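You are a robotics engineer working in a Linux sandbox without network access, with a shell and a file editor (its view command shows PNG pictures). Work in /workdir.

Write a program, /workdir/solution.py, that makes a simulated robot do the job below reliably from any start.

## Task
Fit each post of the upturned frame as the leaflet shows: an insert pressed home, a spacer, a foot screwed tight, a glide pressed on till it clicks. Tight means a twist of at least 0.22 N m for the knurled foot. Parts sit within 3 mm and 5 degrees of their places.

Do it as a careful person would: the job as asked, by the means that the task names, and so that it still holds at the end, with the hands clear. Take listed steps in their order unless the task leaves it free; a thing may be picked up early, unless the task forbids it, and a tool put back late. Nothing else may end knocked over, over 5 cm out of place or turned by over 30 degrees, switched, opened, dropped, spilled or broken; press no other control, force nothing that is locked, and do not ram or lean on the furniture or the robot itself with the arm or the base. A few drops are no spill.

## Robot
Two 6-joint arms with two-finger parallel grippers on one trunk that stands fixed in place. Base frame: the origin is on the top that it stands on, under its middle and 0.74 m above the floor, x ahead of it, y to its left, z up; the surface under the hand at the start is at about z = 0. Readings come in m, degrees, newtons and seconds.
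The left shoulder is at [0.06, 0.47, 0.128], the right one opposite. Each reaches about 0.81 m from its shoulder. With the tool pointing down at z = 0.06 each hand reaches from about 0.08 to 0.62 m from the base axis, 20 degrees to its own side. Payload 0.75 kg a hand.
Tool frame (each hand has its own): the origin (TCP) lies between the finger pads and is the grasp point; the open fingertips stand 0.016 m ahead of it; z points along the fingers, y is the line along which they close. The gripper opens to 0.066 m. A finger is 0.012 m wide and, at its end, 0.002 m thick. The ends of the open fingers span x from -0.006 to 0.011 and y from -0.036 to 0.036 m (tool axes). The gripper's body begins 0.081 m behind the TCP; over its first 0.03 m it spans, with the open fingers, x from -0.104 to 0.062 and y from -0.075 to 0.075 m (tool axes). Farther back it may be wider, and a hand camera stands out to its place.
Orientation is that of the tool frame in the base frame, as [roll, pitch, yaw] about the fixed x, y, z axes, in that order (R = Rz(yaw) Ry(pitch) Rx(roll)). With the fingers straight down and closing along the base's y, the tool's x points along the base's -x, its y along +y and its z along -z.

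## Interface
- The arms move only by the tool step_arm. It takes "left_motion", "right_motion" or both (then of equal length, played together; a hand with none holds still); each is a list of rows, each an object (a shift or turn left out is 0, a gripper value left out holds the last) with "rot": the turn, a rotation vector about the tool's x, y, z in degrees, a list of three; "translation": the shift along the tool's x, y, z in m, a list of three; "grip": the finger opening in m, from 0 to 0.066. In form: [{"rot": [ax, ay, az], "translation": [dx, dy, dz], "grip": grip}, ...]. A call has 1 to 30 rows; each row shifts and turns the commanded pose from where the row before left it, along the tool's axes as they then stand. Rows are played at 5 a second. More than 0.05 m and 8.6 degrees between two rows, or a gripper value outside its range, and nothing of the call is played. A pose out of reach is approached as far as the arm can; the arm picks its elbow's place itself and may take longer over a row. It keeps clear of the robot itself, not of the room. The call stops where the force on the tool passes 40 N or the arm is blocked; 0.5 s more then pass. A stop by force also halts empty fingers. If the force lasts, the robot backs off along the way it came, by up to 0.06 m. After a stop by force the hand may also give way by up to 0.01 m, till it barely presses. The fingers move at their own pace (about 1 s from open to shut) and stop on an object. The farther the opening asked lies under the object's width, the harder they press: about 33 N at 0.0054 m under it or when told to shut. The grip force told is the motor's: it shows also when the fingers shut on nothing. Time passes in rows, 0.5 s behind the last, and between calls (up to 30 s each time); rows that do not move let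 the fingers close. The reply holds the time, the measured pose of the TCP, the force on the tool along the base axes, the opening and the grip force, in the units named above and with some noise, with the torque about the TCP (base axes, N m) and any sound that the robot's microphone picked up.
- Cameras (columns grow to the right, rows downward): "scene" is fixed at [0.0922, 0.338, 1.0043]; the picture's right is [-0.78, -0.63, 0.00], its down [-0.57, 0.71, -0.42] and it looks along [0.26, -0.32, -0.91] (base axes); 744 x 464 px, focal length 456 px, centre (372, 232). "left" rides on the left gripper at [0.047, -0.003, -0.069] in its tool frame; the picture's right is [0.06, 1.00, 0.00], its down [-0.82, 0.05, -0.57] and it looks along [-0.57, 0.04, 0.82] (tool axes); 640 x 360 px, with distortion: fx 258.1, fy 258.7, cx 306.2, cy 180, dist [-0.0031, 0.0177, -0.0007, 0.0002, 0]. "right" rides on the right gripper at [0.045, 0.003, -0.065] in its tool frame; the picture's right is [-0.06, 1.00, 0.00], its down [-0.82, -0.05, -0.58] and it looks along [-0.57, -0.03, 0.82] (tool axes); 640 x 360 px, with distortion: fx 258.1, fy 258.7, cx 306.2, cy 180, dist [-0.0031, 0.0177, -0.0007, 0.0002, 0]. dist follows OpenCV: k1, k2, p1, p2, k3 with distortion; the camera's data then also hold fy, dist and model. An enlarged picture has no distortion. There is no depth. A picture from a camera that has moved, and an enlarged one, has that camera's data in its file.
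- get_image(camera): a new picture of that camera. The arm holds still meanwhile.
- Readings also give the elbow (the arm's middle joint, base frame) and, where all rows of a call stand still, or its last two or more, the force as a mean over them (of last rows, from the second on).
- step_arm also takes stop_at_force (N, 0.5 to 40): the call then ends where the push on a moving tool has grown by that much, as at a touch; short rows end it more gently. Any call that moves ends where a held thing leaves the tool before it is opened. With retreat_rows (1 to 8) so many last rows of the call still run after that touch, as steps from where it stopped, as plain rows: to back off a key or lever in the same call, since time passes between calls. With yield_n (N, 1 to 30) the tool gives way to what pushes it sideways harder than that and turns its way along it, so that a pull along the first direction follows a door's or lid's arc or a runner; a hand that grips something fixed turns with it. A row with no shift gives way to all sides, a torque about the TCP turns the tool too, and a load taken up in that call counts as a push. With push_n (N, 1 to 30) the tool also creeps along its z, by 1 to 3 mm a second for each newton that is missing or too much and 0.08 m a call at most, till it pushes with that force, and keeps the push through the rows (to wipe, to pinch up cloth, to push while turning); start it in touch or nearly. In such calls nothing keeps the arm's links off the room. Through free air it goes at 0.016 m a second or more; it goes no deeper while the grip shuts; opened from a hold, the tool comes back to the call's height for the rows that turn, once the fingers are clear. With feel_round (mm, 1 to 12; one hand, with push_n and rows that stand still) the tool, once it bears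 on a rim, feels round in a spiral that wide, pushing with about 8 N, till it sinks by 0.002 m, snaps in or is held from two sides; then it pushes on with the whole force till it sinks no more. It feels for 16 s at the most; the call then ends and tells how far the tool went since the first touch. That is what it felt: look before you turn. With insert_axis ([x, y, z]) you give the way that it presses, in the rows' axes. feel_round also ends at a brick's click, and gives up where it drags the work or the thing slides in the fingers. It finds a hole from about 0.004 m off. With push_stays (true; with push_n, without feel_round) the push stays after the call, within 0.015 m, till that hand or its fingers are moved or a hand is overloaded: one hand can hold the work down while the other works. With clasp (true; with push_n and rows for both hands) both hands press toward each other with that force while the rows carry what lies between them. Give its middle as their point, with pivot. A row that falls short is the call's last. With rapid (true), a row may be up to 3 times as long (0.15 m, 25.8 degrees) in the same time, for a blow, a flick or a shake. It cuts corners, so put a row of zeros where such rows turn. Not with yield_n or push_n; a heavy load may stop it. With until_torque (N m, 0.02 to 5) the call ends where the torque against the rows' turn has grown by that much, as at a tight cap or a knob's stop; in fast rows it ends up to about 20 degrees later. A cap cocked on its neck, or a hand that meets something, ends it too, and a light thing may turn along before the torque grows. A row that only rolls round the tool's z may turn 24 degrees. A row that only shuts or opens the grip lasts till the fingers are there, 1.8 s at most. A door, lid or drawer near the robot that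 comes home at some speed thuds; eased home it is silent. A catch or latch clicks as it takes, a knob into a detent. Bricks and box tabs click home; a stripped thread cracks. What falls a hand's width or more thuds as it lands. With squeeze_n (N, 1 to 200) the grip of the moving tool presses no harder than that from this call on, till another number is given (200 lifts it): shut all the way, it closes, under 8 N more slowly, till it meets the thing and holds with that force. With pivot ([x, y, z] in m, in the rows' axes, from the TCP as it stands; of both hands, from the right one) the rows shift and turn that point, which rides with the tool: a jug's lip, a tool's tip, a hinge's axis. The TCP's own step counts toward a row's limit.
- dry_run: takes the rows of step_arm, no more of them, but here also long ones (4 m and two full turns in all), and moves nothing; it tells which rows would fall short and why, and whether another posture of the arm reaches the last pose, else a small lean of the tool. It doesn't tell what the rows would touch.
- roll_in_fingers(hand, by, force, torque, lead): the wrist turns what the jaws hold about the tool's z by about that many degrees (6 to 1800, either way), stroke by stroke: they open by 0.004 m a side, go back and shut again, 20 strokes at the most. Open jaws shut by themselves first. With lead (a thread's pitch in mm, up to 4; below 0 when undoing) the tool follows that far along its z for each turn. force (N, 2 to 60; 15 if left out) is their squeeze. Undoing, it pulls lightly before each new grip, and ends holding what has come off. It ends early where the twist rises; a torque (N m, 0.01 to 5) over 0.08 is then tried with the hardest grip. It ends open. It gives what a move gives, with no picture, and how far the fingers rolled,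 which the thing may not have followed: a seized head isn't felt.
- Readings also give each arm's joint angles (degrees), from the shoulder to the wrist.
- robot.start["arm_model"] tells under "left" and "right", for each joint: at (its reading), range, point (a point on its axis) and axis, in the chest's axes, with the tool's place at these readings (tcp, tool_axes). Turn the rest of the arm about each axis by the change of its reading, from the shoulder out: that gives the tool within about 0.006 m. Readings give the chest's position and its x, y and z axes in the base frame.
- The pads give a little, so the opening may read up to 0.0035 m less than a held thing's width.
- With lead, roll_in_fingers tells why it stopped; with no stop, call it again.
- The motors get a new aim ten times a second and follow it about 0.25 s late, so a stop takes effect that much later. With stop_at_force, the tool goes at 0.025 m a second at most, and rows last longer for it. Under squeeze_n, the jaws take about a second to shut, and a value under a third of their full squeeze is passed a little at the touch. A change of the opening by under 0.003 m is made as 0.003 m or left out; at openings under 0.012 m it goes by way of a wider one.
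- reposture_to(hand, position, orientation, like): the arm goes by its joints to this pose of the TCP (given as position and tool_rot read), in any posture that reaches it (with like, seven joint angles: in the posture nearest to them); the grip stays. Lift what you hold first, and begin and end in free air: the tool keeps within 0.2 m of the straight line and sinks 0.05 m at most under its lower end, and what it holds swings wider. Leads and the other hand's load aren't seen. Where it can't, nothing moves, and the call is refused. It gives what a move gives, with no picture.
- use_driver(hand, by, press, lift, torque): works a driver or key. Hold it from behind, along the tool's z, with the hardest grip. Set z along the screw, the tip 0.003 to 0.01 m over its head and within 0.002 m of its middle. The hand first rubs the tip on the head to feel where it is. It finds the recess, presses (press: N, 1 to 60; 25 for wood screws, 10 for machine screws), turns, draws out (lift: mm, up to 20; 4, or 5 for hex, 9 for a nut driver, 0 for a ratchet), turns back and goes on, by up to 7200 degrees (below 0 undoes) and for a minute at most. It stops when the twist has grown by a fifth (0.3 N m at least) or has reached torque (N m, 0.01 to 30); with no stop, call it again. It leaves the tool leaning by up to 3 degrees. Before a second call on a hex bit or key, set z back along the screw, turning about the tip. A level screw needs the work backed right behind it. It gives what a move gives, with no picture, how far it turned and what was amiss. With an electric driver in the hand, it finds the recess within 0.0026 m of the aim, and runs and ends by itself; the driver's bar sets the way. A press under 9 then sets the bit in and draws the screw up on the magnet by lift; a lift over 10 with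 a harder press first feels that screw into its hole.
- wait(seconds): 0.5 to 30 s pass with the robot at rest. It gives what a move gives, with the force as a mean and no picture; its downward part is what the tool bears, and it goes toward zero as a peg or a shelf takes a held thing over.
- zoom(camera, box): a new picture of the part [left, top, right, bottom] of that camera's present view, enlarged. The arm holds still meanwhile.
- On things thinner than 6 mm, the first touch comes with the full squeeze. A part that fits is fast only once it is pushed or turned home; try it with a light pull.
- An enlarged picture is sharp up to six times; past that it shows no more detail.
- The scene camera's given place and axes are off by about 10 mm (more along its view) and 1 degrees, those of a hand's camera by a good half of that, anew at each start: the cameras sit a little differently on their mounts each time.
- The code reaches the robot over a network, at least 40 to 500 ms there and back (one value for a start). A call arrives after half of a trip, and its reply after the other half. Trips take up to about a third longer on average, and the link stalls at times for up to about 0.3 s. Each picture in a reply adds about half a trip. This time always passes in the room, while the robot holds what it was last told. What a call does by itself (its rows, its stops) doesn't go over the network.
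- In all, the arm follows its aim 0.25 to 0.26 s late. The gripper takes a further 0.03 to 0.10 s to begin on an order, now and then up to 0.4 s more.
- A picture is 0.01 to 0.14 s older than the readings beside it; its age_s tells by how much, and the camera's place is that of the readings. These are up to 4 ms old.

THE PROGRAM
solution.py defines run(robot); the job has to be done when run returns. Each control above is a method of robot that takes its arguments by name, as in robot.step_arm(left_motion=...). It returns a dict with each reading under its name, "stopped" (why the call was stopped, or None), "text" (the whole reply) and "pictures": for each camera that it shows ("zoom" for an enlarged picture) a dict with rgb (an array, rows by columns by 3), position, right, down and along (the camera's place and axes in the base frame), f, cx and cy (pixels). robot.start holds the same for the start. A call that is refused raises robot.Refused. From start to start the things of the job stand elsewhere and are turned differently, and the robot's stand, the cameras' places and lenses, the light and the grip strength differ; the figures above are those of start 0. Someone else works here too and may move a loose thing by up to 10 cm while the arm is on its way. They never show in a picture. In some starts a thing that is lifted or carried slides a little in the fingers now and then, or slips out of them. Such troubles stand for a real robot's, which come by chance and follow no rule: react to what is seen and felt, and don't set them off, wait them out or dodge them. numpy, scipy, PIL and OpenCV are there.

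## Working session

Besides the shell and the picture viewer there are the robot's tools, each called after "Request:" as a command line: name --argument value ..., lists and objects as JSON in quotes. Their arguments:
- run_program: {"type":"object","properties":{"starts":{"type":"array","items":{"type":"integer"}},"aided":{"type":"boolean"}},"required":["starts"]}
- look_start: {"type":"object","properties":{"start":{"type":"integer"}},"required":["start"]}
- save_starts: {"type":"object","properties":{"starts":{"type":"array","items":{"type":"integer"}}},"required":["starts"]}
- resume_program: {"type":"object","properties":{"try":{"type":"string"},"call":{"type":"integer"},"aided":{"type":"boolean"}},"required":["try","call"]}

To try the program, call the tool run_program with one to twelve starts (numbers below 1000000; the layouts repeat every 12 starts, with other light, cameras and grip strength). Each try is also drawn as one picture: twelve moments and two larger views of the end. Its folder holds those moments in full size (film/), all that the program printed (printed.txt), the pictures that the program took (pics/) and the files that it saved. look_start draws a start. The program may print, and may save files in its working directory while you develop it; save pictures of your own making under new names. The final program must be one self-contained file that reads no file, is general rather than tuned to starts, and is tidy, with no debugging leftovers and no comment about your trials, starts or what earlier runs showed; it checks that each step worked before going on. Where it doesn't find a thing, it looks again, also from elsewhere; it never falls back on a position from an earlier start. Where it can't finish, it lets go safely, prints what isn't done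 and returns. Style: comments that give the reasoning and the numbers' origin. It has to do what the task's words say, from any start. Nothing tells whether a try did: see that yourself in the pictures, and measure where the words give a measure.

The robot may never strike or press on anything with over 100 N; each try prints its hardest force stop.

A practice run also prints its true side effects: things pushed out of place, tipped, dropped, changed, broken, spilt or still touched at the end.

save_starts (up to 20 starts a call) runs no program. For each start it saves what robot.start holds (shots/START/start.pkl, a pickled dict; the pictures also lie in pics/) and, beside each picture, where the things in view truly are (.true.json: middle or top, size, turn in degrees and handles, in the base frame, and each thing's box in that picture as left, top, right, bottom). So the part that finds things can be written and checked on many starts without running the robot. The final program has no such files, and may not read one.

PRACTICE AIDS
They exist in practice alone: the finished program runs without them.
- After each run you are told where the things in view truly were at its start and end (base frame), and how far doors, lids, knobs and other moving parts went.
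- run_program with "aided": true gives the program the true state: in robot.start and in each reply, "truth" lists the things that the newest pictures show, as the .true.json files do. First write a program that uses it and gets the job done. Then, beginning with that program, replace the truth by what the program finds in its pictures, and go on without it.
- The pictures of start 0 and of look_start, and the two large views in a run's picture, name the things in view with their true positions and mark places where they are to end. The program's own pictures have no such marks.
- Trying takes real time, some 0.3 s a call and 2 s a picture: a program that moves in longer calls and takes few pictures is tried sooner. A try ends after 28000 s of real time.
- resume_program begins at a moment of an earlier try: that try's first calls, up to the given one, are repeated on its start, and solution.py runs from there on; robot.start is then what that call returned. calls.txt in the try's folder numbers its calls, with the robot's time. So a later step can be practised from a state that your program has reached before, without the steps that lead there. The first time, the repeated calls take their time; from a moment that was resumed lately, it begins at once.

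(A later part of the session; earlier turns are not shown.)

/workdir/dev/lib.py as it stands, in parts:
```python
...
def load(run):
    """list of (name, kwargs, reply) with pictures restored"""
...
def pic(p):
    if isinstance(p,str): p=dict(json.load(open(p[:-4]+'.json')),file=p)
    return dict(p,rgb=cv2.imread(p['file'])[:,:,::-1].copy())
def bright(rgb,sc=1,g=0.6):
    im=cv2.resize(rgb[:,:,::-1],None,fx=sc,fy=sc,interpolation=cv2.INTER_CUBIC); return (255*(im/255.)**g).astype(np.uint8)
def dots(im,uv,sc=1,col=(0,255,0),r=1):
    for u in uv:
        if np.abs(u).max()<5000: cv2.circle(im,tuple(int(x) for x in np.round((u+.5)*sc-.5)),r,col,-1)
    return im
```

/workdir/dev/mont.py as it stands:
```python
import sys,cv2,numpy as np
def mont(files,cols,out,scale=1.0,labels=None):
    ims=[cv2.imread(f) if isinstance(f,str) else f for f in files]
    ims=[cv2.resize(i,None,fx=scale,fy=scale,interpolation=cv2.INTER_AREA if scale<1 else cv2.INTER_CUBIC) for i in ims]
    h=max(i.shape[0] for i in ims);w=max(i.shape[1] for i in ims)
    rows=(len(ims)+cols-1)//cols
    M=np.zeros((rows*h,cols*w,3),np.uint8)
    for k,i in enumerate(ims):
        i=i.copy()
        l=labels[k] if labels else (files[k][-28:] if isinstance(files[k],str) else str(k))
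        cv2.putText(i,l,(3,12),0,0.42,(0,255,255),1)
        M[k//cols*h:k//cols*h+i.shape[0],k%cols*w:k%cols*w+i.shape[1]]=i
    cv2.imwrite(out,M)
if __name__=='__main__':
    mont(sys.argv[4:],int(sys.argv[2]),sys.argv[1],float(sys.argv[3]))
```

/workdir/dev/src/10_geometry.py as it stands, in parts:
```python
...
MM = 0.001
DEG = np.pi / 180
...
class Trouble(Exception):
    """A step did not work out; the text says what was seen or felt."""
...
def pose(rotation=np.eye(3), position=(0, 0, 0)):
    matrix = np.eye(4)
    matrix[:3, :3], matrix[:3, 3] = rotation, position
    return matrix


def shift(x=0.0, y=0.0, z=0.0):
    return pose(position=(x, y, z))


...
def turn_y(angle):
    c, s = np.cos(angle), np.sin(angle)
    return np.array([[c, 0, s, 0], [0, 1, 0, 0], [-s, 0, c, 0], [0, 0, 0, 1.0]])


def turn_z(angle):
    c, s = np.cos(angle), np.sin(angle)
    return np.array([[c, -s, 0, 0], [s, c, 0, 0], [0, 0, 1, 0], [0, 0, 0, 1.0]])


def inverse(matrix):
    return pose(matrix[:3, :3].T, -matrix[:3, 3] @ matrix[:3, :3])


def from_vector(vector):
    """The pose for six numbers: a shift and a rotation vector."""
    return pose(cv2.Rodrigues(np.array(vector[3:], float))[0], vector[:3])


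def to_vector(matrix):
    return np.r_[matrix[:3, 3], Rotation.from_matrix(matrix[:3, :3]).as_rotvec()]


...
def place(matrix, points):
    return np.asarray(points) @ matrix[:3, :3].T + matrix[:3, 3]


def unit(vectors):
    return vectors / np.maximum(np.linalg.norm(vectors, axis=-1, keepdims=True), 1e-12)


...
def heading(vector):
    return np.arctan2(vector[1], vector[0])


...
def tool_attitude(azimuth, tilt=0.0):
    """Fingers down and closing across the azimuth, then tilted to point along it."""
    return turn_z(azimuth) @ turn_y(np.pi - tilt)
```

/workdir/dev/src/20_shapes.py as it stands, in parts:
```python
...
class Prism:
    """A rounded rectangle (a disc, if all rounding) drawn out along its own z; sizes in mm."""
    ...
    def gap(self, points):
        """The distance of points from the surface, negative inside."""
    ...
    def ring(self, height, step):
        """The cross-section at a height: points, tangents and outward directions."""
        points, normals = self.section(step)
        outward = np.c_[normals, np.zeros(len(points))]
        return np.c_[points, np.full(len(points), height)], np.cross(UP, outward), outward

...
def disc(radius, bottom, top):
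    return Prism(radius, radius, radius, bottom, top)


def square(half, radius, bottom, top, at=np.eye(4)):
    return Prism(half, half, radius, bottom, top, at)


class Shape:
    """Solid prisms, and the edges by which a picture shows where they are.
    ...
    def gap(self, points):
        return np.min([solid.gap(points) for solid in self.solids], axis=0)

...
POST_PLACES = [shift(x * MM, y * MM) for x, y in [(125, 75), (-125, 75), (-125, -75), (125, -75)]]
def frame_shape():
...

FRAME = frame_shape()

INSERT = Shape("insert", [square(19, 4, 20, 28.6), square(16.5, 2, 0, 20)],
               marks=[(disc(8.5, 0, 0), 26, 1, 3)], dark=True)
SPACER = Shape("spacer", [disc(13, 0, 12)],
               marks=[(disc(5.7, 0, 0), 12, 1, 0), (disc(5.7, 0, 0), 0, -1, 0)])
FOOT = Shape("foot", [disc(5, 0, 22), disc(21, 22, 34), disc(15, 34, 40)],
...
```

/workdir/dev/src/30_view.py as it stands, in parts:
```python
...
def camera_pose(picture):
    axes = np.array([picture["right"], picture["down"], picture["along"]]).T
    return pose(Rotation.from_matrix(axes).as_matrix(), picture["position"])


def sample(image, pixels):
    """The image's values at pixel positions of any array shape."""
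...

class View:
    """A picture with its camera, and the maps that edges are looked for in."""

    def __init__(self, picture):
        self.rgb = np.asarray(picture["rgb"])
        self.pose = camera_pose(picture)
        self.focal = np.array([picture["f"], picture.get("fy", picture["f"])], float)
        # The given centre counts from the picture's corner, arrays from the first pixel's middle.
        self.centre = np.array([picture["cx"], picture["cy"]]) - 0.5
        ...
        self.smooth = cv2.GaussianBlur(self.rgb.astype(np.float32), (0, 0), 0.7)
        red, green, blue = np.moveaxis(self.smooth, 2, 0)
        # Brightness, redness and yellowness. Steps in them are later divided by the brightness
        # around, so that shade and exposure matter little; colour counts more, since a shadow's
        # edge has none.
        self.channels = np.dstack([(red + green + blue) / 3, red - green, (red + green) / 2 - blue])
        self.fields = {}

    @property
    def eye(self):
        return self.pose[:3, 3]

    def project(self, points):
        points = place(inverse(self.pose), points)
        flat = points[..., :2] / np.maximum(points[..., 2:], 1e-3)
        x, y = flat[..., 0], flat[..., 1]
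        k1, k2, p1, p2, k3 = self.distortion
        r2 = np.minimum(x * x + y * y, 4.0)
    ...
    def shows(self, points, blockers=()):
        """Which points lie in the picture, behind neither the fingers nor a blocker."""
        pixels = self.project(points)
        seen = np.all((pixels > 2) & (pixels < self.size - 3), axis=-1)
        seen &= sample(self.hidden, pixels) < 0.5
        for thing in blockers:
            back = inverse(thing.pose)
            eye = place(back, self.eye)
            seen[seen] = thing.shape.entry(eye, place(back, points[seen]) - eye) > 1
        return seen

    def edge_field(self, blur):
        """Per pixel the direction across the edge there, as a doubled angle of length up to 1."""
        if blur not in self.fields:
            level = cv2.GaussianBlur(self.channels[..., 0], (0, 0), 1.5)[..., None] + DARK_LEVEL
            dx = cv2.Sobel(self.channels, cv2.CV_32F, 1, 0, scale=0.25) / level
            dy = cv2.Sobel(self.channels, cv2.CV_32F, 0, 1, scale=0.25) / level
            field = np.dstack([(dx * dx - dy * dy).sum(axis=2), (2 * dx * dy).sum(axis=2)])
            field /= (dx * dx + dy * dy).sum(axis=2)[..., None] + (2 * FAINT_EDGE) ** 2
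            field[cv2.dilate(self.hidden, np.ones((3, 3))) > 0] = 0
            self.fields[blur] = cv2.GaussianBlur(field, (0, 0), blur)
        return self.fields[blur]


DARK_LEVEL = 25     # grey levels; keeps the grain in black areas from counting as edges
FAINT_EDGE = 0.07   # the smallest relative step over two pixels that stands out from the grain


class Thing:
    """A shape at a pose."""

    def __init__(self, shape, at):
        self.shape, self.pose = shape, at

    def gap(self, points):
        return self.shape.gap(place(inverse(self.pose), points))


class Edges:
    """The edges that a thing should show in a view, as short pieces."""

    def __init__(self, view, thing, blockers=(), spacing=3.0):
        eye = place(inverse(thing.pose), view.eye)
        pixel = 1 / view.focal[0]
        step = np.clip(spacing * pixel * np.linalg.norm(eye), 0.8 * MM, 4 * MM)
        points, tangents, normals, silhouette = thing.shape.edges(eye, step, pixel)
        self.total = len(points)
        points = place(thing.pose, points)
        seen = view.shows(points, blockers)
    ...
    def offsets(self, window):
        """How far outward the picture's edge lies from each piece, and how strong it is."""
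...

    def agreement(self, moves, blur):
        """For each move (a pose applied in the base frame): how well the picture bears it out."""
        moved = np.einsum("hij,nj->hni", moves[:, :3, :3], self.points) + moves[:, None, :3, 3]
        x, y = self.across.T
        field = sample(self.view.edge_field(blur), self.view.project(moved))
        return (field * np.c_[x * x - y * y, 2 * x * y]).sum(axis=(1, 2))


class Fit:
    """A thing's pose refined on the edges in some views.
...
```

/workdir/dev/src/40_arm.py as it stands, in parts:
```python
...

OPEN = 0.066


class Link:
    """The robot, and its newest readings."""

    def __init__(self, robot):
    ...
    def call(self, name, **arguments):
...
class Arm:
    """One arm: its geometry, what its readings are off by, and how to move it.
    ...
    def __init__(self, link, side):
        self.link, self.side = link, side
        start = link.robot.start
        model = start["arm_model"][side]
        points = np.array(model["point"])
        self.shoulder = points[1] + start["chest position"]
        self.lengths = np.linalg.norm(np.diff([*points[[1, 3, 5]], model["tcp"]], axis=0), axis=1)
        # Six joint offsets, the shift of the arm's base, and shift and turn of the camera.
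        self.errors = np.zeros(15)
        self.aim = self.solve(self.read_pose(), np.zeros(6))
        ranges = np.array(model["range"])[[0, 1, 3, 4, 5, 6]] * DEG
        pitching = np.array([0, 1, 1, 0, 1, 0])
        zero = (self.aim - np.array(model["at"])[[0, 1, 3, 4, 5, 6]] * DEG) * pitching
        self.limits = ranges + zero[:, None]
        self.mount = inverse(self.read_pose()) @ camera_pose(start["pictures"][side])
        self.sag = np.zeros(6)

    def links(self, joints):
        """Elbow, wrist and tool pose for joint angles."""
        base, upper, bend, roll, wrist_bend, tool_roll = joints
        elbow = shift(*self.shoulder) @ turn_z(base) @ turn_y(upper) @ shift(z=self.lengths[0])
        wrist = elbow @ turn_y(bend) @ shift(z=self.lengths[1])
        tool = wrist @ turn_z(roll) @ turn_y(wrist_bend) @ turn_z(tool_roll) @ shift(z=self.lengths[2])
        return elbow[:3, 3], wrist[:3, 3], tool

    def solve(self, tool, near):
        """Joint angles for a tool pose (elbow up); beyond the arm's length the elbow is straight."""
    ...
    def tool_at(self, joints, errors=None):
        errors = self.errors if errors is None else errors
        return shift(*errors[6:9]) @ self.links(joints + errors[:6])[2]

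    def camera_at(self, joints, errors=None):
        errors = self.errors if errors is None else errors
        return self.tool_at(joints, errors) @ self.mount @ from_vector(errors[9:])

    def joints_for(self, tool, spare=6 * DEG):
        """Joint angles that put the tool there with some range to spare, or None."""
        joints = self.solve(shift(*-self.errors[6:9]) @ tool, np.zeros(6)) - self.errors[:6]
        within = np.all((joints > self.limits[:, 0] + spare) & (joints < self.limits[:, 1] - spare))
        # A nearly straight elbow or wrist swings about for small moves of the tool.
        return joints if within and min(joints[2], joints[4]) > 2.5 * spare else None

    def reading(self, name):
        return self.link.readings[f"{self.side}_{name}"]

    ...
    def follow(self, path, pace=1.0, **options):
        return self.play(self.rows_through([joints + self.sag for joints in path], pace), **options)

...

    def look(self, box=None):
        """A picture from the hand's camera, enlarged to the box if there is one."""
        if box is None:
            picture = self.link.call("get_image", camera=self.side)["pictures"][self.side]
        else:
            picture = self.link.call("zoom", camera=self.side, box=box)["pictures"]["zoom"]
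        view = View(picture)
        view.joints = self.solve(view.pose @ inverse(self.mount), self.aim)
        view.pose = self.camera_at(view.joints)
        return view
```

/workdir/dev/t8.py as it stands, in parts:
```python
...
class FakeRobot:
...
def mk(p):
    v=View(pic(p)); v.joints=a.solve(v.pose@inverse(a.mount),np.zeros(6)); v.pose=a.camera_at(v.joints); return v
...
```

View /workdir/dev/a.png

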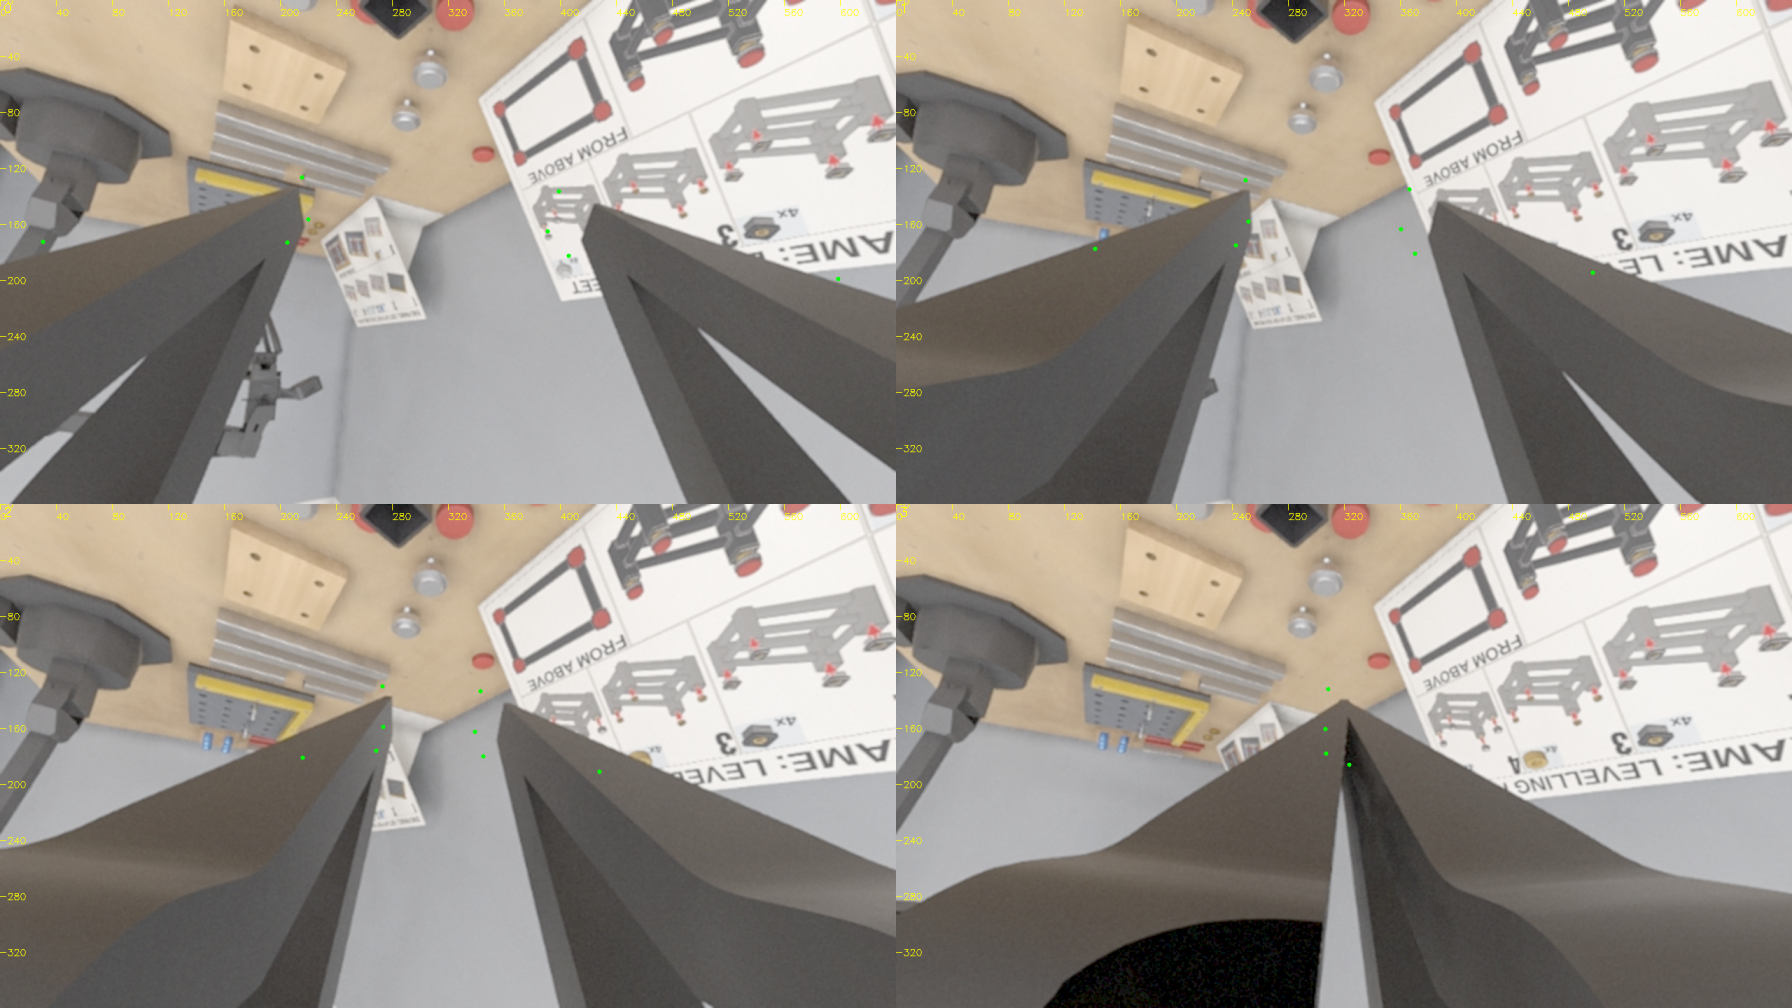

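```bash
cd /workdir/dev && cat > t9.py <<'E'
from t8 import *
L7=load('007*'); link=Link(FakeRobot(L7)); b=Arm(link,'left')
v=View(pic([r['pictures']['left'] for n,k,r in L7 if n=='get_image'][0]))
pts=[('A',.0659,-1,212,133.6),('B',.0659,-1,217,158.6),('A',.0659,1,425,145.7),('B',.0659,1,415.7,171.4),('A',.0251,-1,278,138),('A',.0251,1,360.7,142),('B',.0251,1,355,168),('A',0,1,322,140.7),('C',0,-1,161,243),('C',0,1,536,257),('C',.0251,-1,57,233)]
lines=[('A','C',.0659,-1,0,188.6),('A','C',.0659,1,639,213.6),('A','C',.0251,1,639,260),('B','D',.0659,-1,132,359),('B','D',.0659,1,491,359),('B','D',.0251,-1,228.6,359),('B','D',.0251,1,400,359)]
def Pn(x): return dict(A=[x[3],x[4],16],B=[6-x[3],0,x[5]],C=x[6:9],D=[x[9],x[10],-45])
def pr(x,n,w,s):
    p=np.array(Pn(x)[n],float)*MM; p[1]=s*(p[1]+w/2); return v.project(p)
def res(x):
    v.pose=shift(*x[:3]*MM)@b.mount@from_vector(np.r_[0,0,0,x[11:14]*DEG]); r=[]
    for n,w,s,a,c in pts: r+=list(pr(x,n,w,s)-[a,c])
    for n,m,w,s,a,c in lines:
        p,q=pr(x,n,w,s),pr(x,m,w,s); d=unit(q-p); e=np.array([a,c])-p; r.append(d[0]*e[1]-d[1]*e[0])
    return np.r_[r,x[11:14]/0.4,(x[5]-16)/.5]
o=least_squares(res,np.r_[0,0,0,9,1,16,10,28,-40,-27,0,0,0,0]); print(o.x.round(1),np.abs(o.fun).max(),Pn(o.x.round(1)))
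for n,k,r in L:
    if n=='get_image':
        u=mk(r['pictures']['left']); u.pose=a.mount@from_vector(a.errors[9:]); x=o.x; v=u
        im=dots(bright(u.rgb,2),np.array([pr(x,n,.066,s) for n in 'ABCD' for s in (1,-1)]),2,r=2); cv2.imwrite('a.png',im[200:420,350:950]); break
for s in range(12):
    seen={}
    for c in ('scene','left','right'):
        t=json.load(open(f'../shots/{s}/pics/000_{c}.true.json')); t=t['things'] if isinstance(t,dict) else t
        for q in t:
            if not any(k in q['name'] for k in ('insert','spacer','foot','glide','frame')) : seen[q['name'],tuple(q['centre'])]=(q['size'],q.get('yaw'))
    print(s,[(k[0],k[1],*w) for k,w in seen.items()])
E
python t9.py
```

```text
[ -4.6  -4.9  12.4   7.6   0.4  15.8  18.1  23.6 -35.3 -30.6   9.7   0.    0.8  -0.3] 4.561928425355632 {'A': [np.float64(7.6), np.float64(0.4), 16], 'B': [np.float64(-1.5999999999999996), 0, np.float64(15.8)], 'C': array([ 18.1,  23.6, -35.3]), 'D': [np.float64(-30.6), np.float64(9.7), -45]}
0 []
1 []
2 []
3 []
4 []
5 []
6 []
7 []
8 []
9 []
10 []
11 []
```

View /workdir/dev/a.png

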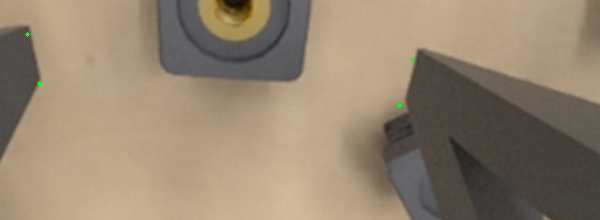

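```bash
cd /workdir/dev
python - <<'E'
import pickle,numpy as np
np.set_printoptions(precision=3,suppress=True,linewidth=170)
for s in range(12):
    d=pickle.load(open(f'../shots/{s}/start.pkl','rb')); print(s,d['left_position'],d['left_tool_rot'],d['right_position'],d['right_tool_rot'],d['chest position'],[round(d['pictures'][c]['f']) for c in ('left','right')])
print(d['arm_model']['left']['range'],d['arm_model']['left']['point'][:2],d['arm_model']['right']['point'][:2])
E
python - <<'E'
exec(open('/workdir/dev/t8.py').read().split('def mk')[0]); print(a.limits/DEG, a.shoulder)
E
```

```text
0 [0.3043, 0.1818, 0.2957] [179.4, -0.7, 179.8] [0.3382, -0.0989, 0.2433] [-179.0, -0.8, 179.9] [0.0002, -0.0, 0.1284] [258, 258]
1 [0.3178, 0.1551, 0.2454] [179.1, -0.7, 179.8] [0.3344, -0.1103, 0.2446] [-179.1, -0.8, -179.4] [0.0, 0.0, 0.128] [258, 258]
2 [0.3238, 0.1407, 0.2449] [179.0, -0.8, 179.7] [0.3233, -0.1401, 0.2734] [-179.1, -0.6, -179.6] [-0.0001, 0.0001, 0.1279] [258, 258]
3 [0.3265, 0.2625, 0.268] [179.3, -0.9, 179.9] [0.3406, -0.0877, 0.2437] [-179.0, -0.8, -179.6] [0.0001, 0.0003, 0.1279] [258, 258]
4 [0.3788, 0.4302, 0.2934] [179.9, -1.1, 180.0] [0.3946, -0.4689, 0.2018] [-179.9, -1.2, -179.5] [-0.0001, -0.0002, 0.1283] [258, 258]
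5 [0.3149, 0.161, 0.2441] [179.1, -0.8, 179.8] [0.3457, -0.0662, 0.2429] [-179.0, -0.8, -179.6] [0.0, 0.0, 0.128] [258, 258]
6 [0.4131, 0.4122, 0.2453] [179.8, -1.0, -180.0] [0.3945, -0.4693, 0.2021] [180.0, -1.1, -179.7] [-0.0, 0.0001, 0.1283] [258, 258]
7 [0.2991, 0.1894, 0.2895] [179.2, -0.7, 179.9] [0.3462, -0.0644, 0.2428] [-178.9, -0.8, -179.5] [0.0, 0.0, 0.1279] [258, 258]
8 [0.313, 0.165, 0.2448] [179.1, -0.8, 179.8] [0.3307, -0.1205, 0.2439] [-179.0, -0.8, -179.6] [0.0, -0.0001, 0.1279] [258, 258]
9 [0.2823, 0.3099, 0.3312] [179.3, -0.8, 180.0] [0.2869, -0.0241, 0.2662] [-179.6, -0.2, -179.4] [0.0, -0.0001, 0.1281] [258, 258]
10 [0.3362, 0.2487, 0.245] [179.3, -0.9, 179.8] [0.3448, -0.069, 0.2424] [-178.9, -0.8, -179.4] [0.0, -0.0, 0.1282] [258, 258]
11 [0.278, 0.0789, 0.2705] [179.0, -0.7, 179.7] [0.3157, -0.1566, 0.2452] [-179.1, -0.8, -179.6] [-0.0001, -0.0, 0.128] [258, 258]
[[-175.0, 175.0], [-104.0, 70.0], [0.0, 0.0], [2.0, 178.0], [-175.0, 175.0], [-105.0, 126.0], [-175.0, 175.0]] [[0.06, 0.47, -0.048], [0.06, 0.47, 0.0]] [[0.06, -0.47, -0.048], [0.06, -0.47, 0.0]]
[[-175.      175.    ]
 [ -92.7943   81.2057]
 [  -9.1487  166.8513]
 [-175.      175.    ]
 [-105.1178  125.8822]
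 [-175.      175.    ]] [0.06   0.4701 0.1283]
```

```bash
cd /workdir/dev && python - <<'E'
p='src/30_view.py'; s=open(p).read()
a=s.index('class View:'); b=s.index('    @property\n    def eye')
s=s[:a]+'''DARK_LEVEL = 25     # grey levels; keeps the grain in black areas from counting as edges
FAINT_EDGE = 0.07   # the smallest relative step over two pixels that stands out from the grain


class View:
    """A picture with its camera, and the maps that things are looked for in."""

    def __init__(self, picture):
        self.rgb = np.asarray(picture["rgb"])
        self.pose = camera_pose(picture)
        self.focal = np.array([picture["f"], picture.get("fy", picture["f"])], float)
        # The given centre counts from the picture's corner, arrays from the first pixel's middle.
        self.centre = np.array([picture["cx"], picture["cy"]]) - 0.5
        self.distortion = np.array(picture.get("dist", np.zeros(5)), float)
        self.size = np.array(self.rgb.shape[1::-1])
        self.hidden = np.zeros(self.rgb.shape[:2], np.uint8)
        red, green, blue = np.moveaxis(cv2.GaussianBlur(self.rgb.astype(np.float32), (0, 0), 0.7), 2, 0)
        # Brightness, redness and yellowness. Steps in them are later divided by the brightness
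        # around, so that shade and exposure matter little; colour counts more, since a shadow's
        # edge has none.
        self.channels = np.dstack([(red + green + blue) / 3, red - green, (red + green) / 2 - blue])
        self.field = None

'''+s[b:]
s=s.replace('''        seen &= sample(self.hidden, pixels) < 0.5
''','''        seen &= sample(self.hidden, pixels) == 0
''')
a=s.index('    def edge_field'); b=s.index('class Thing')
s=s[:a]+'''    def edge_field(self):
        """Per pixel the direction across the edge there, as a doubled angle of length up to 1."""
        if self.field is None:
            level = cv2.GaussianBlur(self.channels[..., 0], (0, 0), 1.5)[..., None] + DARK_LEVEL
            dx = cv2.Sobel(self.channels, cv2.CV_32F, 1, 0, scale=0.25) / level
            dy = cv2.Sobel(self.channels, cv2.CV_32F, 0, 1, scale=0.25) / level
            field = np.dstack([(dx * dx - dy * dy).sum(axis=2), (2 * dx * dy).sum(axis=2)])
            field /= (dx * dx + dy * dy).sum(axis=2)[..., None] + (2 * FAINT_EDGE) ** 2
            field[self.hidden > 0] = 0
            self.field = cv2.GaussianBlur(field, (0, 0), 1.0)
        return self.field


'''+s[b:]
s=s.replace('def agreement(self, moves, blur):','def agreement(self, moves):').replace('self.view.edge_field(blur)','self.view.edge_field()')
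open(p,'w').write(s)
E
sed -n 1,60p v1.py; ls ../runs/004_start4 | head; python - <<'E'
import pickle
L=pickle.load(open('/workdir/runs/004_start4/log.pkl','rb')); print(type(L), len(L)); x=L[1] if isinstance(L,list) else L; print(type(x), x.keys() if isinstance(x,dict) else [type(y) for y in x])
E
```

```text
from v0 import *
from scipy.optimize import least_squares
def contour(hx,hy,r,step):
    """points and outward normals of a rounded rectangle"""
    P=[];N=[]
    na=max(2,int(np.ceil(r*np.pi/2/step)))
    for k,(sx,sy) in enumerate([(1,1),(-1,1),(-1,-1),(1,-1)]):
        a=(k+(np.arange(na)+.5)/na)*np.pi/2; n=np.c_[np.cos(a),np.sin(a)]
        c=np.array([sx*(hx-r),sy*(hy-r)]); P.append(c+r*n); N.append(n)
        a=(k+1)*np.pi/2; n=np.array([np.cos(a),np.sin(a)]).round(); t=np.array([-n[1],n[0]])
        L=2*((hx-r) if k%2==0 else (hy-r)); m=int(round(L/step))
        if m: P.append(c+r*n+np.outer((np.arange(m)+.5)/m*L,t)); N.append(np.tile(n,(m,1)))
    return np.vstack(P),np.vstack(N)
class Prism:
    def __init__(s,hx,hy,r,z0,z1,R=np.eye(3),t=np.zeros(3),rims=(0,1)):
        s.hx,s.hy,s.r,s.z0,s.z1,s.R,s.t,s.rims=hx,hy,r,z0,z1,np.array(R,float),np.array(t,float),rims
        a=np.arange(16)*np.pi/8; n=np.c_[np.cos(a),np.sin(a),0*a]
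        d=np.abs(n[:,0])*(hx-r)+np.abs(n[:,1])*(hy-r)+r*0.98
        n=np.vstack([n,[0,0,1],[0,0,-1]]); d=np.r_[d,z1,-z0]
        s.n=n@s.R.T; s.d=d+s.n@s.t
    def hit(s,C,D):
        """entry parameter of rays C+tD (inf when missed)"""
        den=D@s.n.T; num=s.d-s.n@C
        with np.errstate(divide='ignore',invalid='ignore'): t=num/den
        t0=np.where(den<0,t,-np.inf).max(1); t1=np.where(den>0,t,np.inf).min(1)
        return np.where((t0<t1)&(t1>0),t0,np.inf)
    def edges(s,C,step):
        c=(C-s.t)@s.R; P2,N2=contour(s.hx,s.hy,s.r,step); out=[]
        side=((c[:2]-P2)*N2).sum(1)>0; n=np.c_[N2,0*N2[:,0]]; T=np.c_[-N2[:,1],N2[:,0],0*N2[:,0]]
        for k in s.rims:
            z,sg=((s.z0,-1),(s.z1,1))[k]; cap=(c[2]-z)*sg>0; m=side!=cap
            out.append((np.c_[P2,np.full(len(P2),z)][m],T[m],(n+[0,0,sg])[m]))
        a=np.arange(720)*np.pi/360; N=np.c_[np.cos(a),np.sin(a)]; P=np.sign(N)*[s.hx-s.r,s.hy-s.r]+s.r*N
        f=((c[:2]-P)*N).sum(1)>0
        zs=np.arange(s.z0+step/2,s.z1,step)
        for i in np.nonzero(f!=np.roll(f,-1))[0]:
            j=i if f[i] else (i+1)%720
            out.append((np.c_[np.tile(P[j],(len(zs),1)),zs],np.tile([0,0,1.],(len(zs),1)),np.tile([*N[j],0],(len(zs),1))))
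        if not out: return [np.zeros((0,3))]*3
        P,T,O=[np.vstack(x) for x in zip(*out)]
        return P@s.R.T+s.t,T@s.R.T,O@s.R.T
RX=np.array([[0,0,1],[1,0,0],[0,1,0.]]); RY=np.array([[1,0,0],[0,0,1],[0,-1,0.]])
G0=dict(a=0.125,b=0.075,h=0.019,r=0.003,H=0.12,lw=0.0125,lh=0.0125,lz=0.0165,uw=0.010,uh=0.010,uz=0.075,rr=0.003,wall=0.002)
def frame_model(g):
    S=[Prism(g['h'],g['h'],g['r'],0,g['H'],t=[sx*g['a'],sy*g['b'],0]) for sx in (1,-1) for sy in (1,-1)]
    for w,h,z in ((g['lw'],g['lh'],g['lz']),(g['uw'],g['uh'],g['uz'])):
        for sg in (1,-1):
            S.append(Prism(w,h,g['rr'],-g['a']+g['h']+.002,g['a']-g['h']-.002,RX,[0,sg*g['b'],z],rims=()))
            S.append(Prism(w,h,g['rr'],-g['b']+g['h']+.002,g['b']-g['h']-.002,RY,[sg*g['a'],0,z],rims=()))
    return S
def silhouette(S,C,step,fpx,ids=False):
    E=[s.edges(C,step) for s in S]; I=np.concatenate([np.full(len(e[0]),i) for i,e in enumerate(E)])
    P,T,O=[np.vstack(x) for x in zip(*E)]
    D=P-C; L=np.linalg.norm(D,axis=1,keepdims=True); N=np.cross(D,T); N/=np.linalg.norm(N,axis=1,keepdims=True)
    N*=np.sign((N*O).sum(1))[:,None]
    ok=np.ones(len(P),bool)
    for k in (1.,4.):
        for s in S: ok&=~np.isfinite(s.hit(C,D+N*L/fpx*k))
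    return (P[ok],N[ok],I[ok]) if ids else (P[ok],N[ok])
def sample(img,uv): return cv2.remap(img,uv[...,0].astype(np.float32),uv[...,1].astype(np.float32),cv2.INTER_LINEAR,borderMode=cv2.BORDER_REPLICATE)
calls.txt
film
film.png
log.pkl
pics
printed.txt
solution.py
<class 'list'> 80
<class 'tuple'> [<class 'str'>, <class 'dict'>, <class 'dict'>]
```

```bash
cd /workdir/dev && python - <<'E'
p='src/20_shapes.py'; s=open(p).read()
s=s.replace("square(16.5, 2, 0, 20)","square(15.5, 2, 0, 20)").replace("(disc(8.5, 0, 0), 26, 1, 3)","(disc(9, 0, 0), 26, 1, 3)").replace("disc(5.7, 0, 0)","disc(6.3, 0, 0)")
s=s.replace('''FRAME = frame_shape()
''','''FRAME = frame_shape()

# The leaflet is an A3 board that leans back; its origin is the middle of its foot.
LEAFLET_LEAN = turn_y(27 * DEG)
LEAFLET = Shape("leaflet", [Prism(1, 210, 0.5, 0, 297, LEAFLET_LEAN)])
''')
open(p,'w').write(s)

p='src/40_arm.py'; s=open(p).read()
a=s.index('    def look(self')
s=s[:a]+'''    def look(self):
        picture = self.link.call("get_image", camera=self.side)["pictures"][self.side]
        view = View(picture)
        view.arm, view.opening = self, self.reading("grip_width")
        view.joints = self.solve(view.pose @ inverse(self.mount), self.aim)
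        return self.register(view)

    def register(self, view):
        """Give a view its camera's true pose, and blank out the fingers."""
        view.pose, view.field = self.camera_at(view.joints), None
        view.hidden = np.zeros_like(view.hidden)
        for side in (1, -1):
            corners = (FINGER_OUTLINE + [0, view.opening / 2, 0]) * [1, side, 1]
            pixels = view.project(place(self.tool_at(view.joints), corners))
            cv2.fillConvexPoly(view.hidden, cv2.convexHull(pixels.round().astype(np.int32)), 255)
        # The fingers are 0.09 m from the camera, so each mm that it is off moves them 3 pixels.
        margin = 6 if self.calibrated else 25
        view.hidden = cv2.dilate(view.hidden, cv2.getStructuringElement(cv2.MORPH_ELLIPSE, (2 * margin + 1,) * 2))
        return view
'''
s=s.replace("        self.errors = np.zeros(15)\n","        self.errors, self.calibrated = np.zeros(15), False\n")
s=s.replace('''OPEN = 0.066
''','''OPEN = 0.066
FINGERTIP = np.array([4, 0, 16]) * MM     # the middle between the fingers' ends, in the tool frame
# A finger as its hand's camera sees it; y counts outward from the pad.
FINGER_OUTLINE = np.array([[9, 0, 16], [-1, 0, 16], [19.5, 24, -35], [-29, 10, -45],
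                           [19.5, 90, -35], [-29, 90, -45]]) * MM
''')
open(p,'w').write(s)
E
cat > src/50_room.py <<'E'


# ---------------------------------------------------------------------------
# Keeping clear
# ---------------------------------------------------------------------------

CLUTTER_TOP = 45 * MM    # nothing that lies about on the table (tubes, block, parts) is higher
BODY_MARGIN = 5 * MM     # the hand's body is known less well than its fingertips

# Spheres (x, y, z, radius in mm, tool frame) round crossbar, cameras, motor and wrist.
HAND_BODY = np.array([(x, y, -96, 19) for x in (-9, 9) for y in (-58, -29, 0, 29, 58)]
                     + [(-88, 0, -108, 31), (-50, 0, -118, 22), (49, 0, -80, 18),
                        (-6, 0, -120, 36), (0, 0, -160, 32)]) * MM


def finger_spheres(opening):
    """Spheres round the two wedge-shaped fingers."""
    spheres = []
    for back in (1, 8, 17, 28, 40, 54, 74):
        radius = 1 + 0.235 * min(back, 60)
        low, high = max(-2 - 0.44 * back, -27), min(9 + 0.3 * back, 25)
        spheres += [(x, side * (opening / 2 / MM + radius), 16 - back, radius)
                    for x in np.linspace(low + radius, high - radius, 3) for side in (1, -1)]
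    return np.array(spheres) * MM


def block(x_range, y_range, top):
    """An upright box on the table, as an obstacle; sizes in m."""
    (x0, x1), (y0, y1) = x_range, y_range
    box = Prism((x1 - x0) / 2 / MM, (y1 - y0) / 2 / MM, 1, -100, top / MM)
    return Thing(Shape("block", [box]), shift((x0 + x1) / 2, (y0 + y1) / 2))


class Room:
    """What is known to stand on the table, and ways round it."""

    def __init__(self, arms):
        self.arms = arms
        mount = Shape("arm base", [disc(105, 0, 25), disc(75, 0, 150)])
        self.robot = [Thing(Shape("trunk", [disc(50, 0, 900)]), np.eye(4))]
        self.robot += [Thing(mount, shift(*arm.shoulder[:2])) for arm in arms]
        # Until frame and leaflets are found, all the space that they might take up is avoided.
        self.unexplored = [block((-1, 1), (-1, 1), 0.15), block((0.49, 1), (-1, 1), 0.28)]
        self.frame, self.leaflets, self.wall = None, [], []
        self.loose, self.fitted = [], []

    def tall_things(self):
        return [self.frame] * (self.frame is not None) + self.leaflets + self.fitted

    def clearance(self, arm, path, opening, ignore=(), load=None):
        """For each joint vector, how far the arm (with a load's spheres) is from everything."""
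        fingers = finger_spheres(opening)
        if load is not None:
            fingers = np.vstack([fingers, load])
        hand = np.vstack([fingers, HAND_BODY])
        centres = []
        for joints in path:
            elbow, wrist, tool = arm.links(joints + arm.errors[:6])
            centres.append(np.vstack([place(tool, hand[:, :3]), np.linspace(wrist, elbow, 6)]))
        centres = np.array(centres) + arm.errors[6:9]
        radii = np.r_[fingers[:, 3], HAND_BODY[:, 3] + BODY_MARGIN, np.full(6, 35 * MM + BODY_MARGIN)]
        gaps = centres[..., 2] - np.where(np.arange(len(radii)) < len(fingers), -np.inf, CLUTTER_TOP / 2)
        for thing in self.robot + self.unexplored + self.wall + self.tall_things() + self.loose:
            if thing not in ignore:
                gaps = np.minimum(gaps, thing.gap(centres))
        return (gaps - radii).min(axis=1)

    def route(self, arm, goal, load=None, ignore=()):
        """Joint vectors that lead to the goal: straight, or over a higher and higher arch."""
        start, opening = arm.joints, arm.reading("grip_width")
        ends = self.clearance(arm, [start, goal], opening, ignore, load)
        tips = [place(arm.tool_at(joints), FINGERTIP)[2] for joints in (start, goal)]
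        for lifts in sorted(itertools.product((0, 6, 12, 20, 30, 42), repeat=2), key=sum):
            # Leaning the upper arm back lifts the hand and never takes it out of reach.
            vias = [joints - [0, lift * DEG, 0, 0, 0, 0] for joints, lift in zip((start, goal), lifts)]
            corners = [start, *vias, goal]
            path = np.vstack([np.linspace(a, b, int(np.abs(b - a) @ JOINT_LEVERS / (20 * MM)) + 2)
                              for a, b in zip(corners, corners[1:])])
            if path[:, 1].min() < arm.limits[1, 0] + 6 * DEG:
                continue
            # The tool trails and sags on the way, so it needs 25 mm, and less only near its ends.
            along = np.r_[0, np.cumsum(np.abs(np.diff(path, axis=0)) @ JOINT_LEVERS)]
            needed = np.minimum(25 * MM, np.minimum(ends[0] + along / 8, ends[1] + (along[-1] - along) / 8))
            heights = np.array([place(arm.tool_at(joints), FINGERTIP)[2] for joints in path])
            if (np.all(heights > min(2 * CLUTTER_TOP, *tips) - 3 * MM)
                    and np.all(self.clearance(arm, path, opening, ignore, load) > needed - 3 * MM)):
                return [*vias, goal]
        raise Trouble(f"the {arm.side} hand has no free way")

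    def travel(self, arm, goal, load=None, ignore=(), pace=1.0):
        """Take an arm to joint angles; the other one makes way first."""
        for other in self.arms:
            if other is not arm and not other.parked:
                self.park(other)
        arm.parked = False
        self.move(arm, goal, load, ignore, pace)

    def move(self, arm, goal, load=None, ignore=(), pace=1.0):
        stopped = arm.follow(self.route(arm, goal, load, ignore), pace)["stopped"]
        if stopped:
            raise Trouble(f"the {arm.side} arm was stopped on its way: {stopped}")

    def park(self, arm):
        """Put the hand high up, ahead of its own shoulder and a little outward."""
        outward = np.sign(arm.shoulder[1]) * 12 * DEG
        spot = arm.shoulder[:2] + 0.28 * np.array([np.cos(outward), np.sin(outward)])
        self.move(arm, arm.joints_for(shift(*spot, 0.30) @ tool_attitude(outward, 15 * DEG)))
        arm.parked = True


# About how far each joint moves the hand's outermost parts per radian.
JOINT_LEVERS = np.array([0.5, 0.5, 0.35, 0.2, 0.2, 0.12])
E
sed -i 's/        self.sag = np.zeros(6)$/        self.sag, self.parked = np.zeros(6), False/' src/40_arm.py
cat > src/60_survey.py <<'E'


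# ---------------------------------------------------------------------------
# Maps of the table
# ---------------------------------------------------------------------------

CELL = 5 * MM
GRID = np.stack(np.meshgrid(np.arange(-0.05, 0.8, CELL), np.arange(-0.8, 0.8, CELL), indexing="ij"), -1)


def level(height, cells=GRID):
    return np.concatenate([cells, np.full(cells.shape[:-1] + (1,), height)], axis=-1)


def shades(view):
    """Per pixel: brightness, redness and yellowness, each as a share of the table's.

    The table's colour is taken from the picture itself, as light and colour cast differ.
    """
    brightness = view.channels[..., 0] + 5
    colour = view.channels[..., 1:] / brightness[..., None]
    wooden = ((view.hidden == 0) & (colour[..., 0] > 0.08) & (colour[..., 0] < 0.45)
              & (colour[..., 1] > 0.2) & (brightness > 50))
    maps = np.dstack([brightness, colour])
    return maps / (np.median(maps[wooden], axis=0) if wooden.any() else (150, 0.2, 0.4))


def ramp(values, zero, one):
    return np.clip((values - zero) / (one - zero), 0, 1).astype(np.float32)


def darkness(view):
    return ramp(shades(view)[..., 0], 0.65, 0.45)


def woodenness(view):
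    brightness, red, yellow = np.moveaxis(shades(view), 2, 0)
    return ramp(np.hypot(red - 1, yellow - 1), 0.7, 0.4) * ramp(brightness, 0.4, 0.55)


def whiteness(view):
    brightness, red, yellow = np.moveaxis(shades(view), 2, 0)
    return ramp(yellow, 0.7, 0.5) * ramp(red, 1.0, 0.7) * ramp(brightness, 0.9, 1.1)


def likely_places(views, clues, yaws, count):
    """The poses on the table at which points of a thing look most as they should.

    Each clue is a function that rates a view's pixels from 0 to 1, points of the thing, and the
    weight of their mean rating.
    """
    layers = []
    for rating, points, weight in clues:
        rated = [(view, rating(view)) for view in views]
        for height in np.unique(points[:, 2]):
            cells = level(height)
            seen = [view.shows(cells) for view in views]
            total = sum(shown * (sample(image, view.project(cells)) - 0.5)
                        for shown, (view, image) in zip(seen, rated))
            layer = weight / len(points) * total / np.maximum(sum(seen), 1)
            layers.append((layer, points[points[:, 2] == height]))
    scores = np.zeros((len(yaws),) + GRID.shape[:2])
    for score, yaw in zip(scores, yaws):
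        for layer, points in layers:
            for step in np.round(place(turn_z(yaw), points)[:, :2] / CELL).astype(int):
                score += np.roll(layer, -step, axis=(0, 1))
    places = []
    for _ in range(count):
        turn, row, column = np.unravel_index(scores.argmax(), scores.shape)
        places.append(shift(*GRID[row, column]) @ turn_z(yaws[turn]))
        scores[:, np.linalg.norm(GRID - GRID[row, column], axis=-1) < 30 * MM] = -np.inf
    return places


def ring_points(half_x, half_y, height):
    """Points round a level rectangle; sizes in mm."""
    return Prism(half_x, half_y, 1, 0, 0).ring(height * MM, 25 * MM)[0]


# ---------------------------------------------------------------------------
# Finding the frame, and the arms' errors by it
# ---------------------------------------------------------------------------

# What joint offsets, the arm's base and the camera's mount may be off by, from the robot's data.
ERROR_SPREAD = np.r_[np.array([1.5, 1.5, 1.5, 2.5, 2.5, 2.5]) * DEG, np.full(3, 6 * MM),
                     np.full(3, 7 * MM), np.full(3, 0.6 * DEG)]


def sight_frame(view, guess):
    """The frame as one view shows it, if the camera is up to 7 degrees off; None if it isn't there."""
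    edges = Edges(view, Thing(FRAME, guess), spacing=5)
    angles = np.arange(-7, 7.1, 0.5) * DEG
    turns = np.array(list(itertools.product(angles, angles, np.array([-3, 0, 3]) * DEG)))
    moves = np.tile(np.eye(4), (len(turns), 1, 1))
    moves[:, :3, :3] = Rotation.from_rotvec(turns).as_matrix()
    moves = view.pose @ moves @ inverse(view.pose)
    scores, fits = edges.agreement(moves), []
    for _ in range(4):
        best = scores.argmax()
        scores[np.abs(turns - turns[best])[:, :2].max(axis=1) < 1.2 * DEG] = -np.inf
        fit = Fit([view], Thing(FRAME, moves[best] @ guess), np.r_[np.full(3, 30 * MM), np.full(3, 8 * DEG)],
                  windows=(8, 6, 4, 4, 2.5, 1.5, 1.5))
        if fit.quality > 0.65 and fit.seen > 0.4:
            return fit
    return None


def find_frame(views):
    """The frame in the newest view: a black rectangle of rails and posts round an open middle."""
    posts = np.array([place(at, [0, 0, height]) for at in POST_PLACES for height in (0.05, 0.11)])
    clues = [(darkness, ring_points(125, 75, 80), 1), (darkness, ring_points(125, 75, 15), 1),
             (darkness, posts, 1), (darkness, ring_points(60, 15, 50), -0.5),
             (darkness, ring_points(190, 140, 50), -1.5)]
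    for guess in likely_places(views, clues, np.arange(0, 180, 5) * DEG, 3):
        fit = sight_frame(views[-1], guess)
        if fit:
            return guess, fit
    return None, None


def calibrate(arm, sightings, frame, frame_spread):
    """Set the arm's errors so that all its sightings show one frame, standing on the table."""
    measured = []
    for view, seen, information in sightings:
        # The model is good to about 0.3 mm and 0.1 degrees, however sharp the picture is.
        floor = np.diag(np.r_[np.full(3, 0.3 * MM), np.full(3, 0.1 * DEG)] ** 2)
        weight = np.linalg.cholesky(np.linalg.inv(np.linalg.inv(information + np.eye(6)) + floor)).T
        measured.append((view.joints, inverse(seen), weight))

    def frame_at(unknowns):
        x, y, yaw = unknowns[15:] * frame_spread * [1, 1, 5]
        return frame @ shift(x, y) @ turn_z(yaw)

    def misses(unknowns):
        errors, at = unknowns[:15] * ERROR_SPREAD, frame_at(unknowns)
        return np.concatenate([unknowns] + [
            weight @ to_vector(unseen @ inverse(arm.camera_at(joints, errors)) @ at)
            for joints, unseen, weight in measured])

    result = least_squares(misses, np.r_[arm.errors / ERROR_SPREAD, 0, 0, 0], loss="soft_l1", f_scale=2)
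    arm.errors = result.x[:15] * ERROR_SPREAD
    return frame_at(result.x), np.abs(result.fun[18:]).reshape(-1, 6).max(axis=1)
E
cat > t10.py <<'E'
from lib import *
import time
class FakeRobot:
    def __init__(s,st): s.start=dict(st)
for s in (4,16,6):
    run=f'/workdir/runs/004_start{s}'; L=pickle.load(open(run+'/log.pkl','rb'))
    st=dict(L[0][2]); st['pictures']={c:pic(f'{run}/pics/000_{c}.png') for c in ('left','right')}
    a=Arm(Link(FakeRobot(st)),'left'); V=[]
    for f in sorted(glob.glob(run+'/pics/*_left.png'))[1:]:
        v=View(pic(f)); v.opening=.066; v.joints=a.solve(v.pose@inverse(a.mount),np.zeros(6)); V.append(a.register(v))
    t=time.time(); ok=[]
    for v in V[::2]:
        g,f=find_frame([v]); ok.append(f'{f.quality:.2f}/{f.seen:.1f}' if f else '-')
    print(s,ok,(time.time()-t)/len(ok))
    S=[];F=None
    for v in V[::3]:
        a.register(v)
        if F is None: F,f=find_frame([v])
        else: f=sight_frame(v,F)
        if not f: print('miss'); continue
        S.append((v,inverse(v.pose)@f.pose,f.information)); F,m=calibrate(a,S,F,0.03)
    print(m.round(1),F[:2,3],heading(F[:,0])/DEG,(a.errors/ERROR_SPREAD).round(2)); a.calibrated=True
    E=[]
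    for v in V[1::3]:
        a.register(v); f=sight_frame(v,F)
        if f: E.append(to_vector(inverse(F)@f.pose)*[1e3,1e3,1e3,57,57,57])
    print('rms',np.sqrt((np.array(E)**2).mean(0)).round(2),len(E))
    im=bright(v.rgb,2); T=a.tool_at(v.joints); dots(im,v.project(place(T,np.vstack([(FINGER_OUTLINE[:2]+[0,.033,0])*[1,k,1] for k in (1,-1)]))),2,r=2); cv2.imwrite(f'b{s}.png',im[220:400,350:950])
mont([cv2.imread(f'b{s}.png') for s in (4,16,6)],1,'a.png',1)
E
time python t10.py; rm b?*.png
```

```text
4 ['0.68/0.5', '0.91/0.6', '0.74/0.9', '0.80/0.6', '0.79/0.6', '0.86/0.7', '0.71/0.6', '0.88/0.9', '0.92/0.8', '0.86/0.6', '0.88/0.8', '0.82/0.6', '0.87/0.9'] 0.7202025743631216
miss
[6.3 1.8 1.3 8.4 0.6 6.  1.3 2.1] [0.3042 0.2256] 90.91886884275269 [-0.    0.07 -0.12 -0.71  0.77  0.88 -0.   -0.   -0.25  0.51 -0.79 -0.18  0.02  0.41  0.49]
rms [0.48 0.88 0.88 0.65 0.26 0.09] 9
16 ['0.65/0.4', '0.91/0.6', '0.69/0.9', '0.68/0.6', '0.75/0.6', '0.92/0.7', '0.72/0.6', '-', '0.87/0.8', '0.88/0.6', '0.96/0.8', '0.76/0.6', '0.89/0.9'] 0.7143696821652926
miss
[2.2 1.1 1.4 7.3 0.5 5.2 1.  2. ] [0.3051 0.2242] 90.87071328909857 [-0.    0.07 -0.22 -0.74  0.82  0.64 -0.   -0.   -0.26 -0.15 -0.39 -0.2  -0.51 -0.43 -0.11]
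rms [0.4  0.43 0.71 0.28 0.14 0.08] 9
6 ['0.72/0.5', '0.84/0.6', '0.83/0.8', '0.85/0.6', '0.67/0.5', '0.65/0.7', '0.75/0.5', '0.89/0.9', '0.81/0.7', '0.79/0.7', '0.90/0.7', '0.70/0.5', '0.89/0.9'] 0.5791780031644381
miss
[6.8 2.3 1.7 6.6 6.7 0.6 1.  1.6] [0.3233 0.2283] 90.52976378846158 [-0.    0.23 -0.21  0.86  0.35 -0.8  -0.   -0.   -0.2   0.85  0.61  0.43 -0.    0.22 -0.13]
rms [0.47 0.66 0.86 0.47 0.22 0.18] 9
real	0m47.068s
user	0m44.840s
sys	0m2.619s
```

View /workdir/dev/a.png

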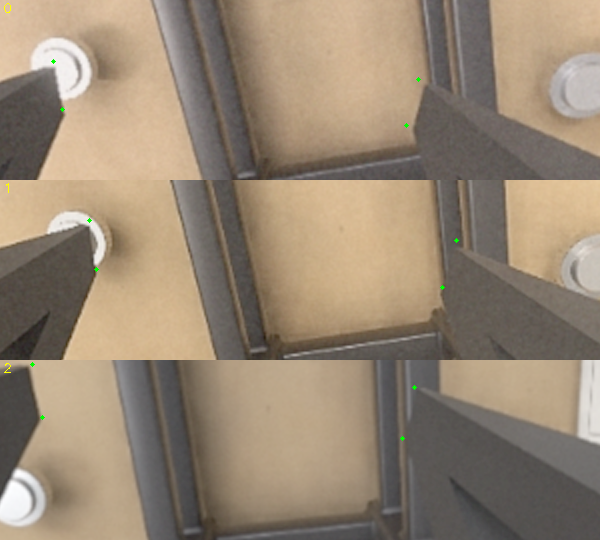

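```bash
cd /workdir/dev && cat > t10.py <<'E'
from lib import *
import time
class FakeRobot:
    def __init__(s,st): s.start=dict(st)
ims=[]
for s in (6,):
    run=f'/workdir/runs/004_start{s}'; L=pickle.load(open(run+'/log.pkl','rb'))
    st=dict(L[0][2]); st['pictures']={c:pic(f'{run}/pics/000_{c}.png') for c in ('left','right')}
    a=Arm(Link(FakeRobot(st)),'left'); V=[]
    for f in sorted(glob.glob(run+'/pics/*_left.png'))[1:]:
        v=View(pic(f)); v.opening=.066; v.joints=a.solve(v.pose@inverse(a.mount),np.zeros(6)); V.append(a.register(v))
    for v in (V[0],V[12]):
        g,f=find_frame([v]); print(f.quality)
        for k in range(2):
            e=Edges(v,f); o,w=e.offsets(1.5); ok=(np.abs(o)<1)&(w>FAINT_EDGE); im=bright(v.rgb,2); dots(im,e.pixels[ok],2); dots(im,e.pixels[~ok],2,(0,0,255)); ims.append(im[:600,200:1100])
            f=Fit([v],f,np.r_[np.full(3, 30 * MM), np.full(3, 8 * DEG)],windows=(6,4,4,4,3,3,3,2,2,1.5)); print(' ',f.quality)
mont(ims,2,'a.png',1)
E
time python t10.py
```

```text
0.7150837988826816
  0.7011173184357542
  0.7150837988826816
0.7507163323782235
  0.7478510028653295
  0.7507163323782235
real	0m2.880s
user	0m2.864s
sys	0m0.200s
```

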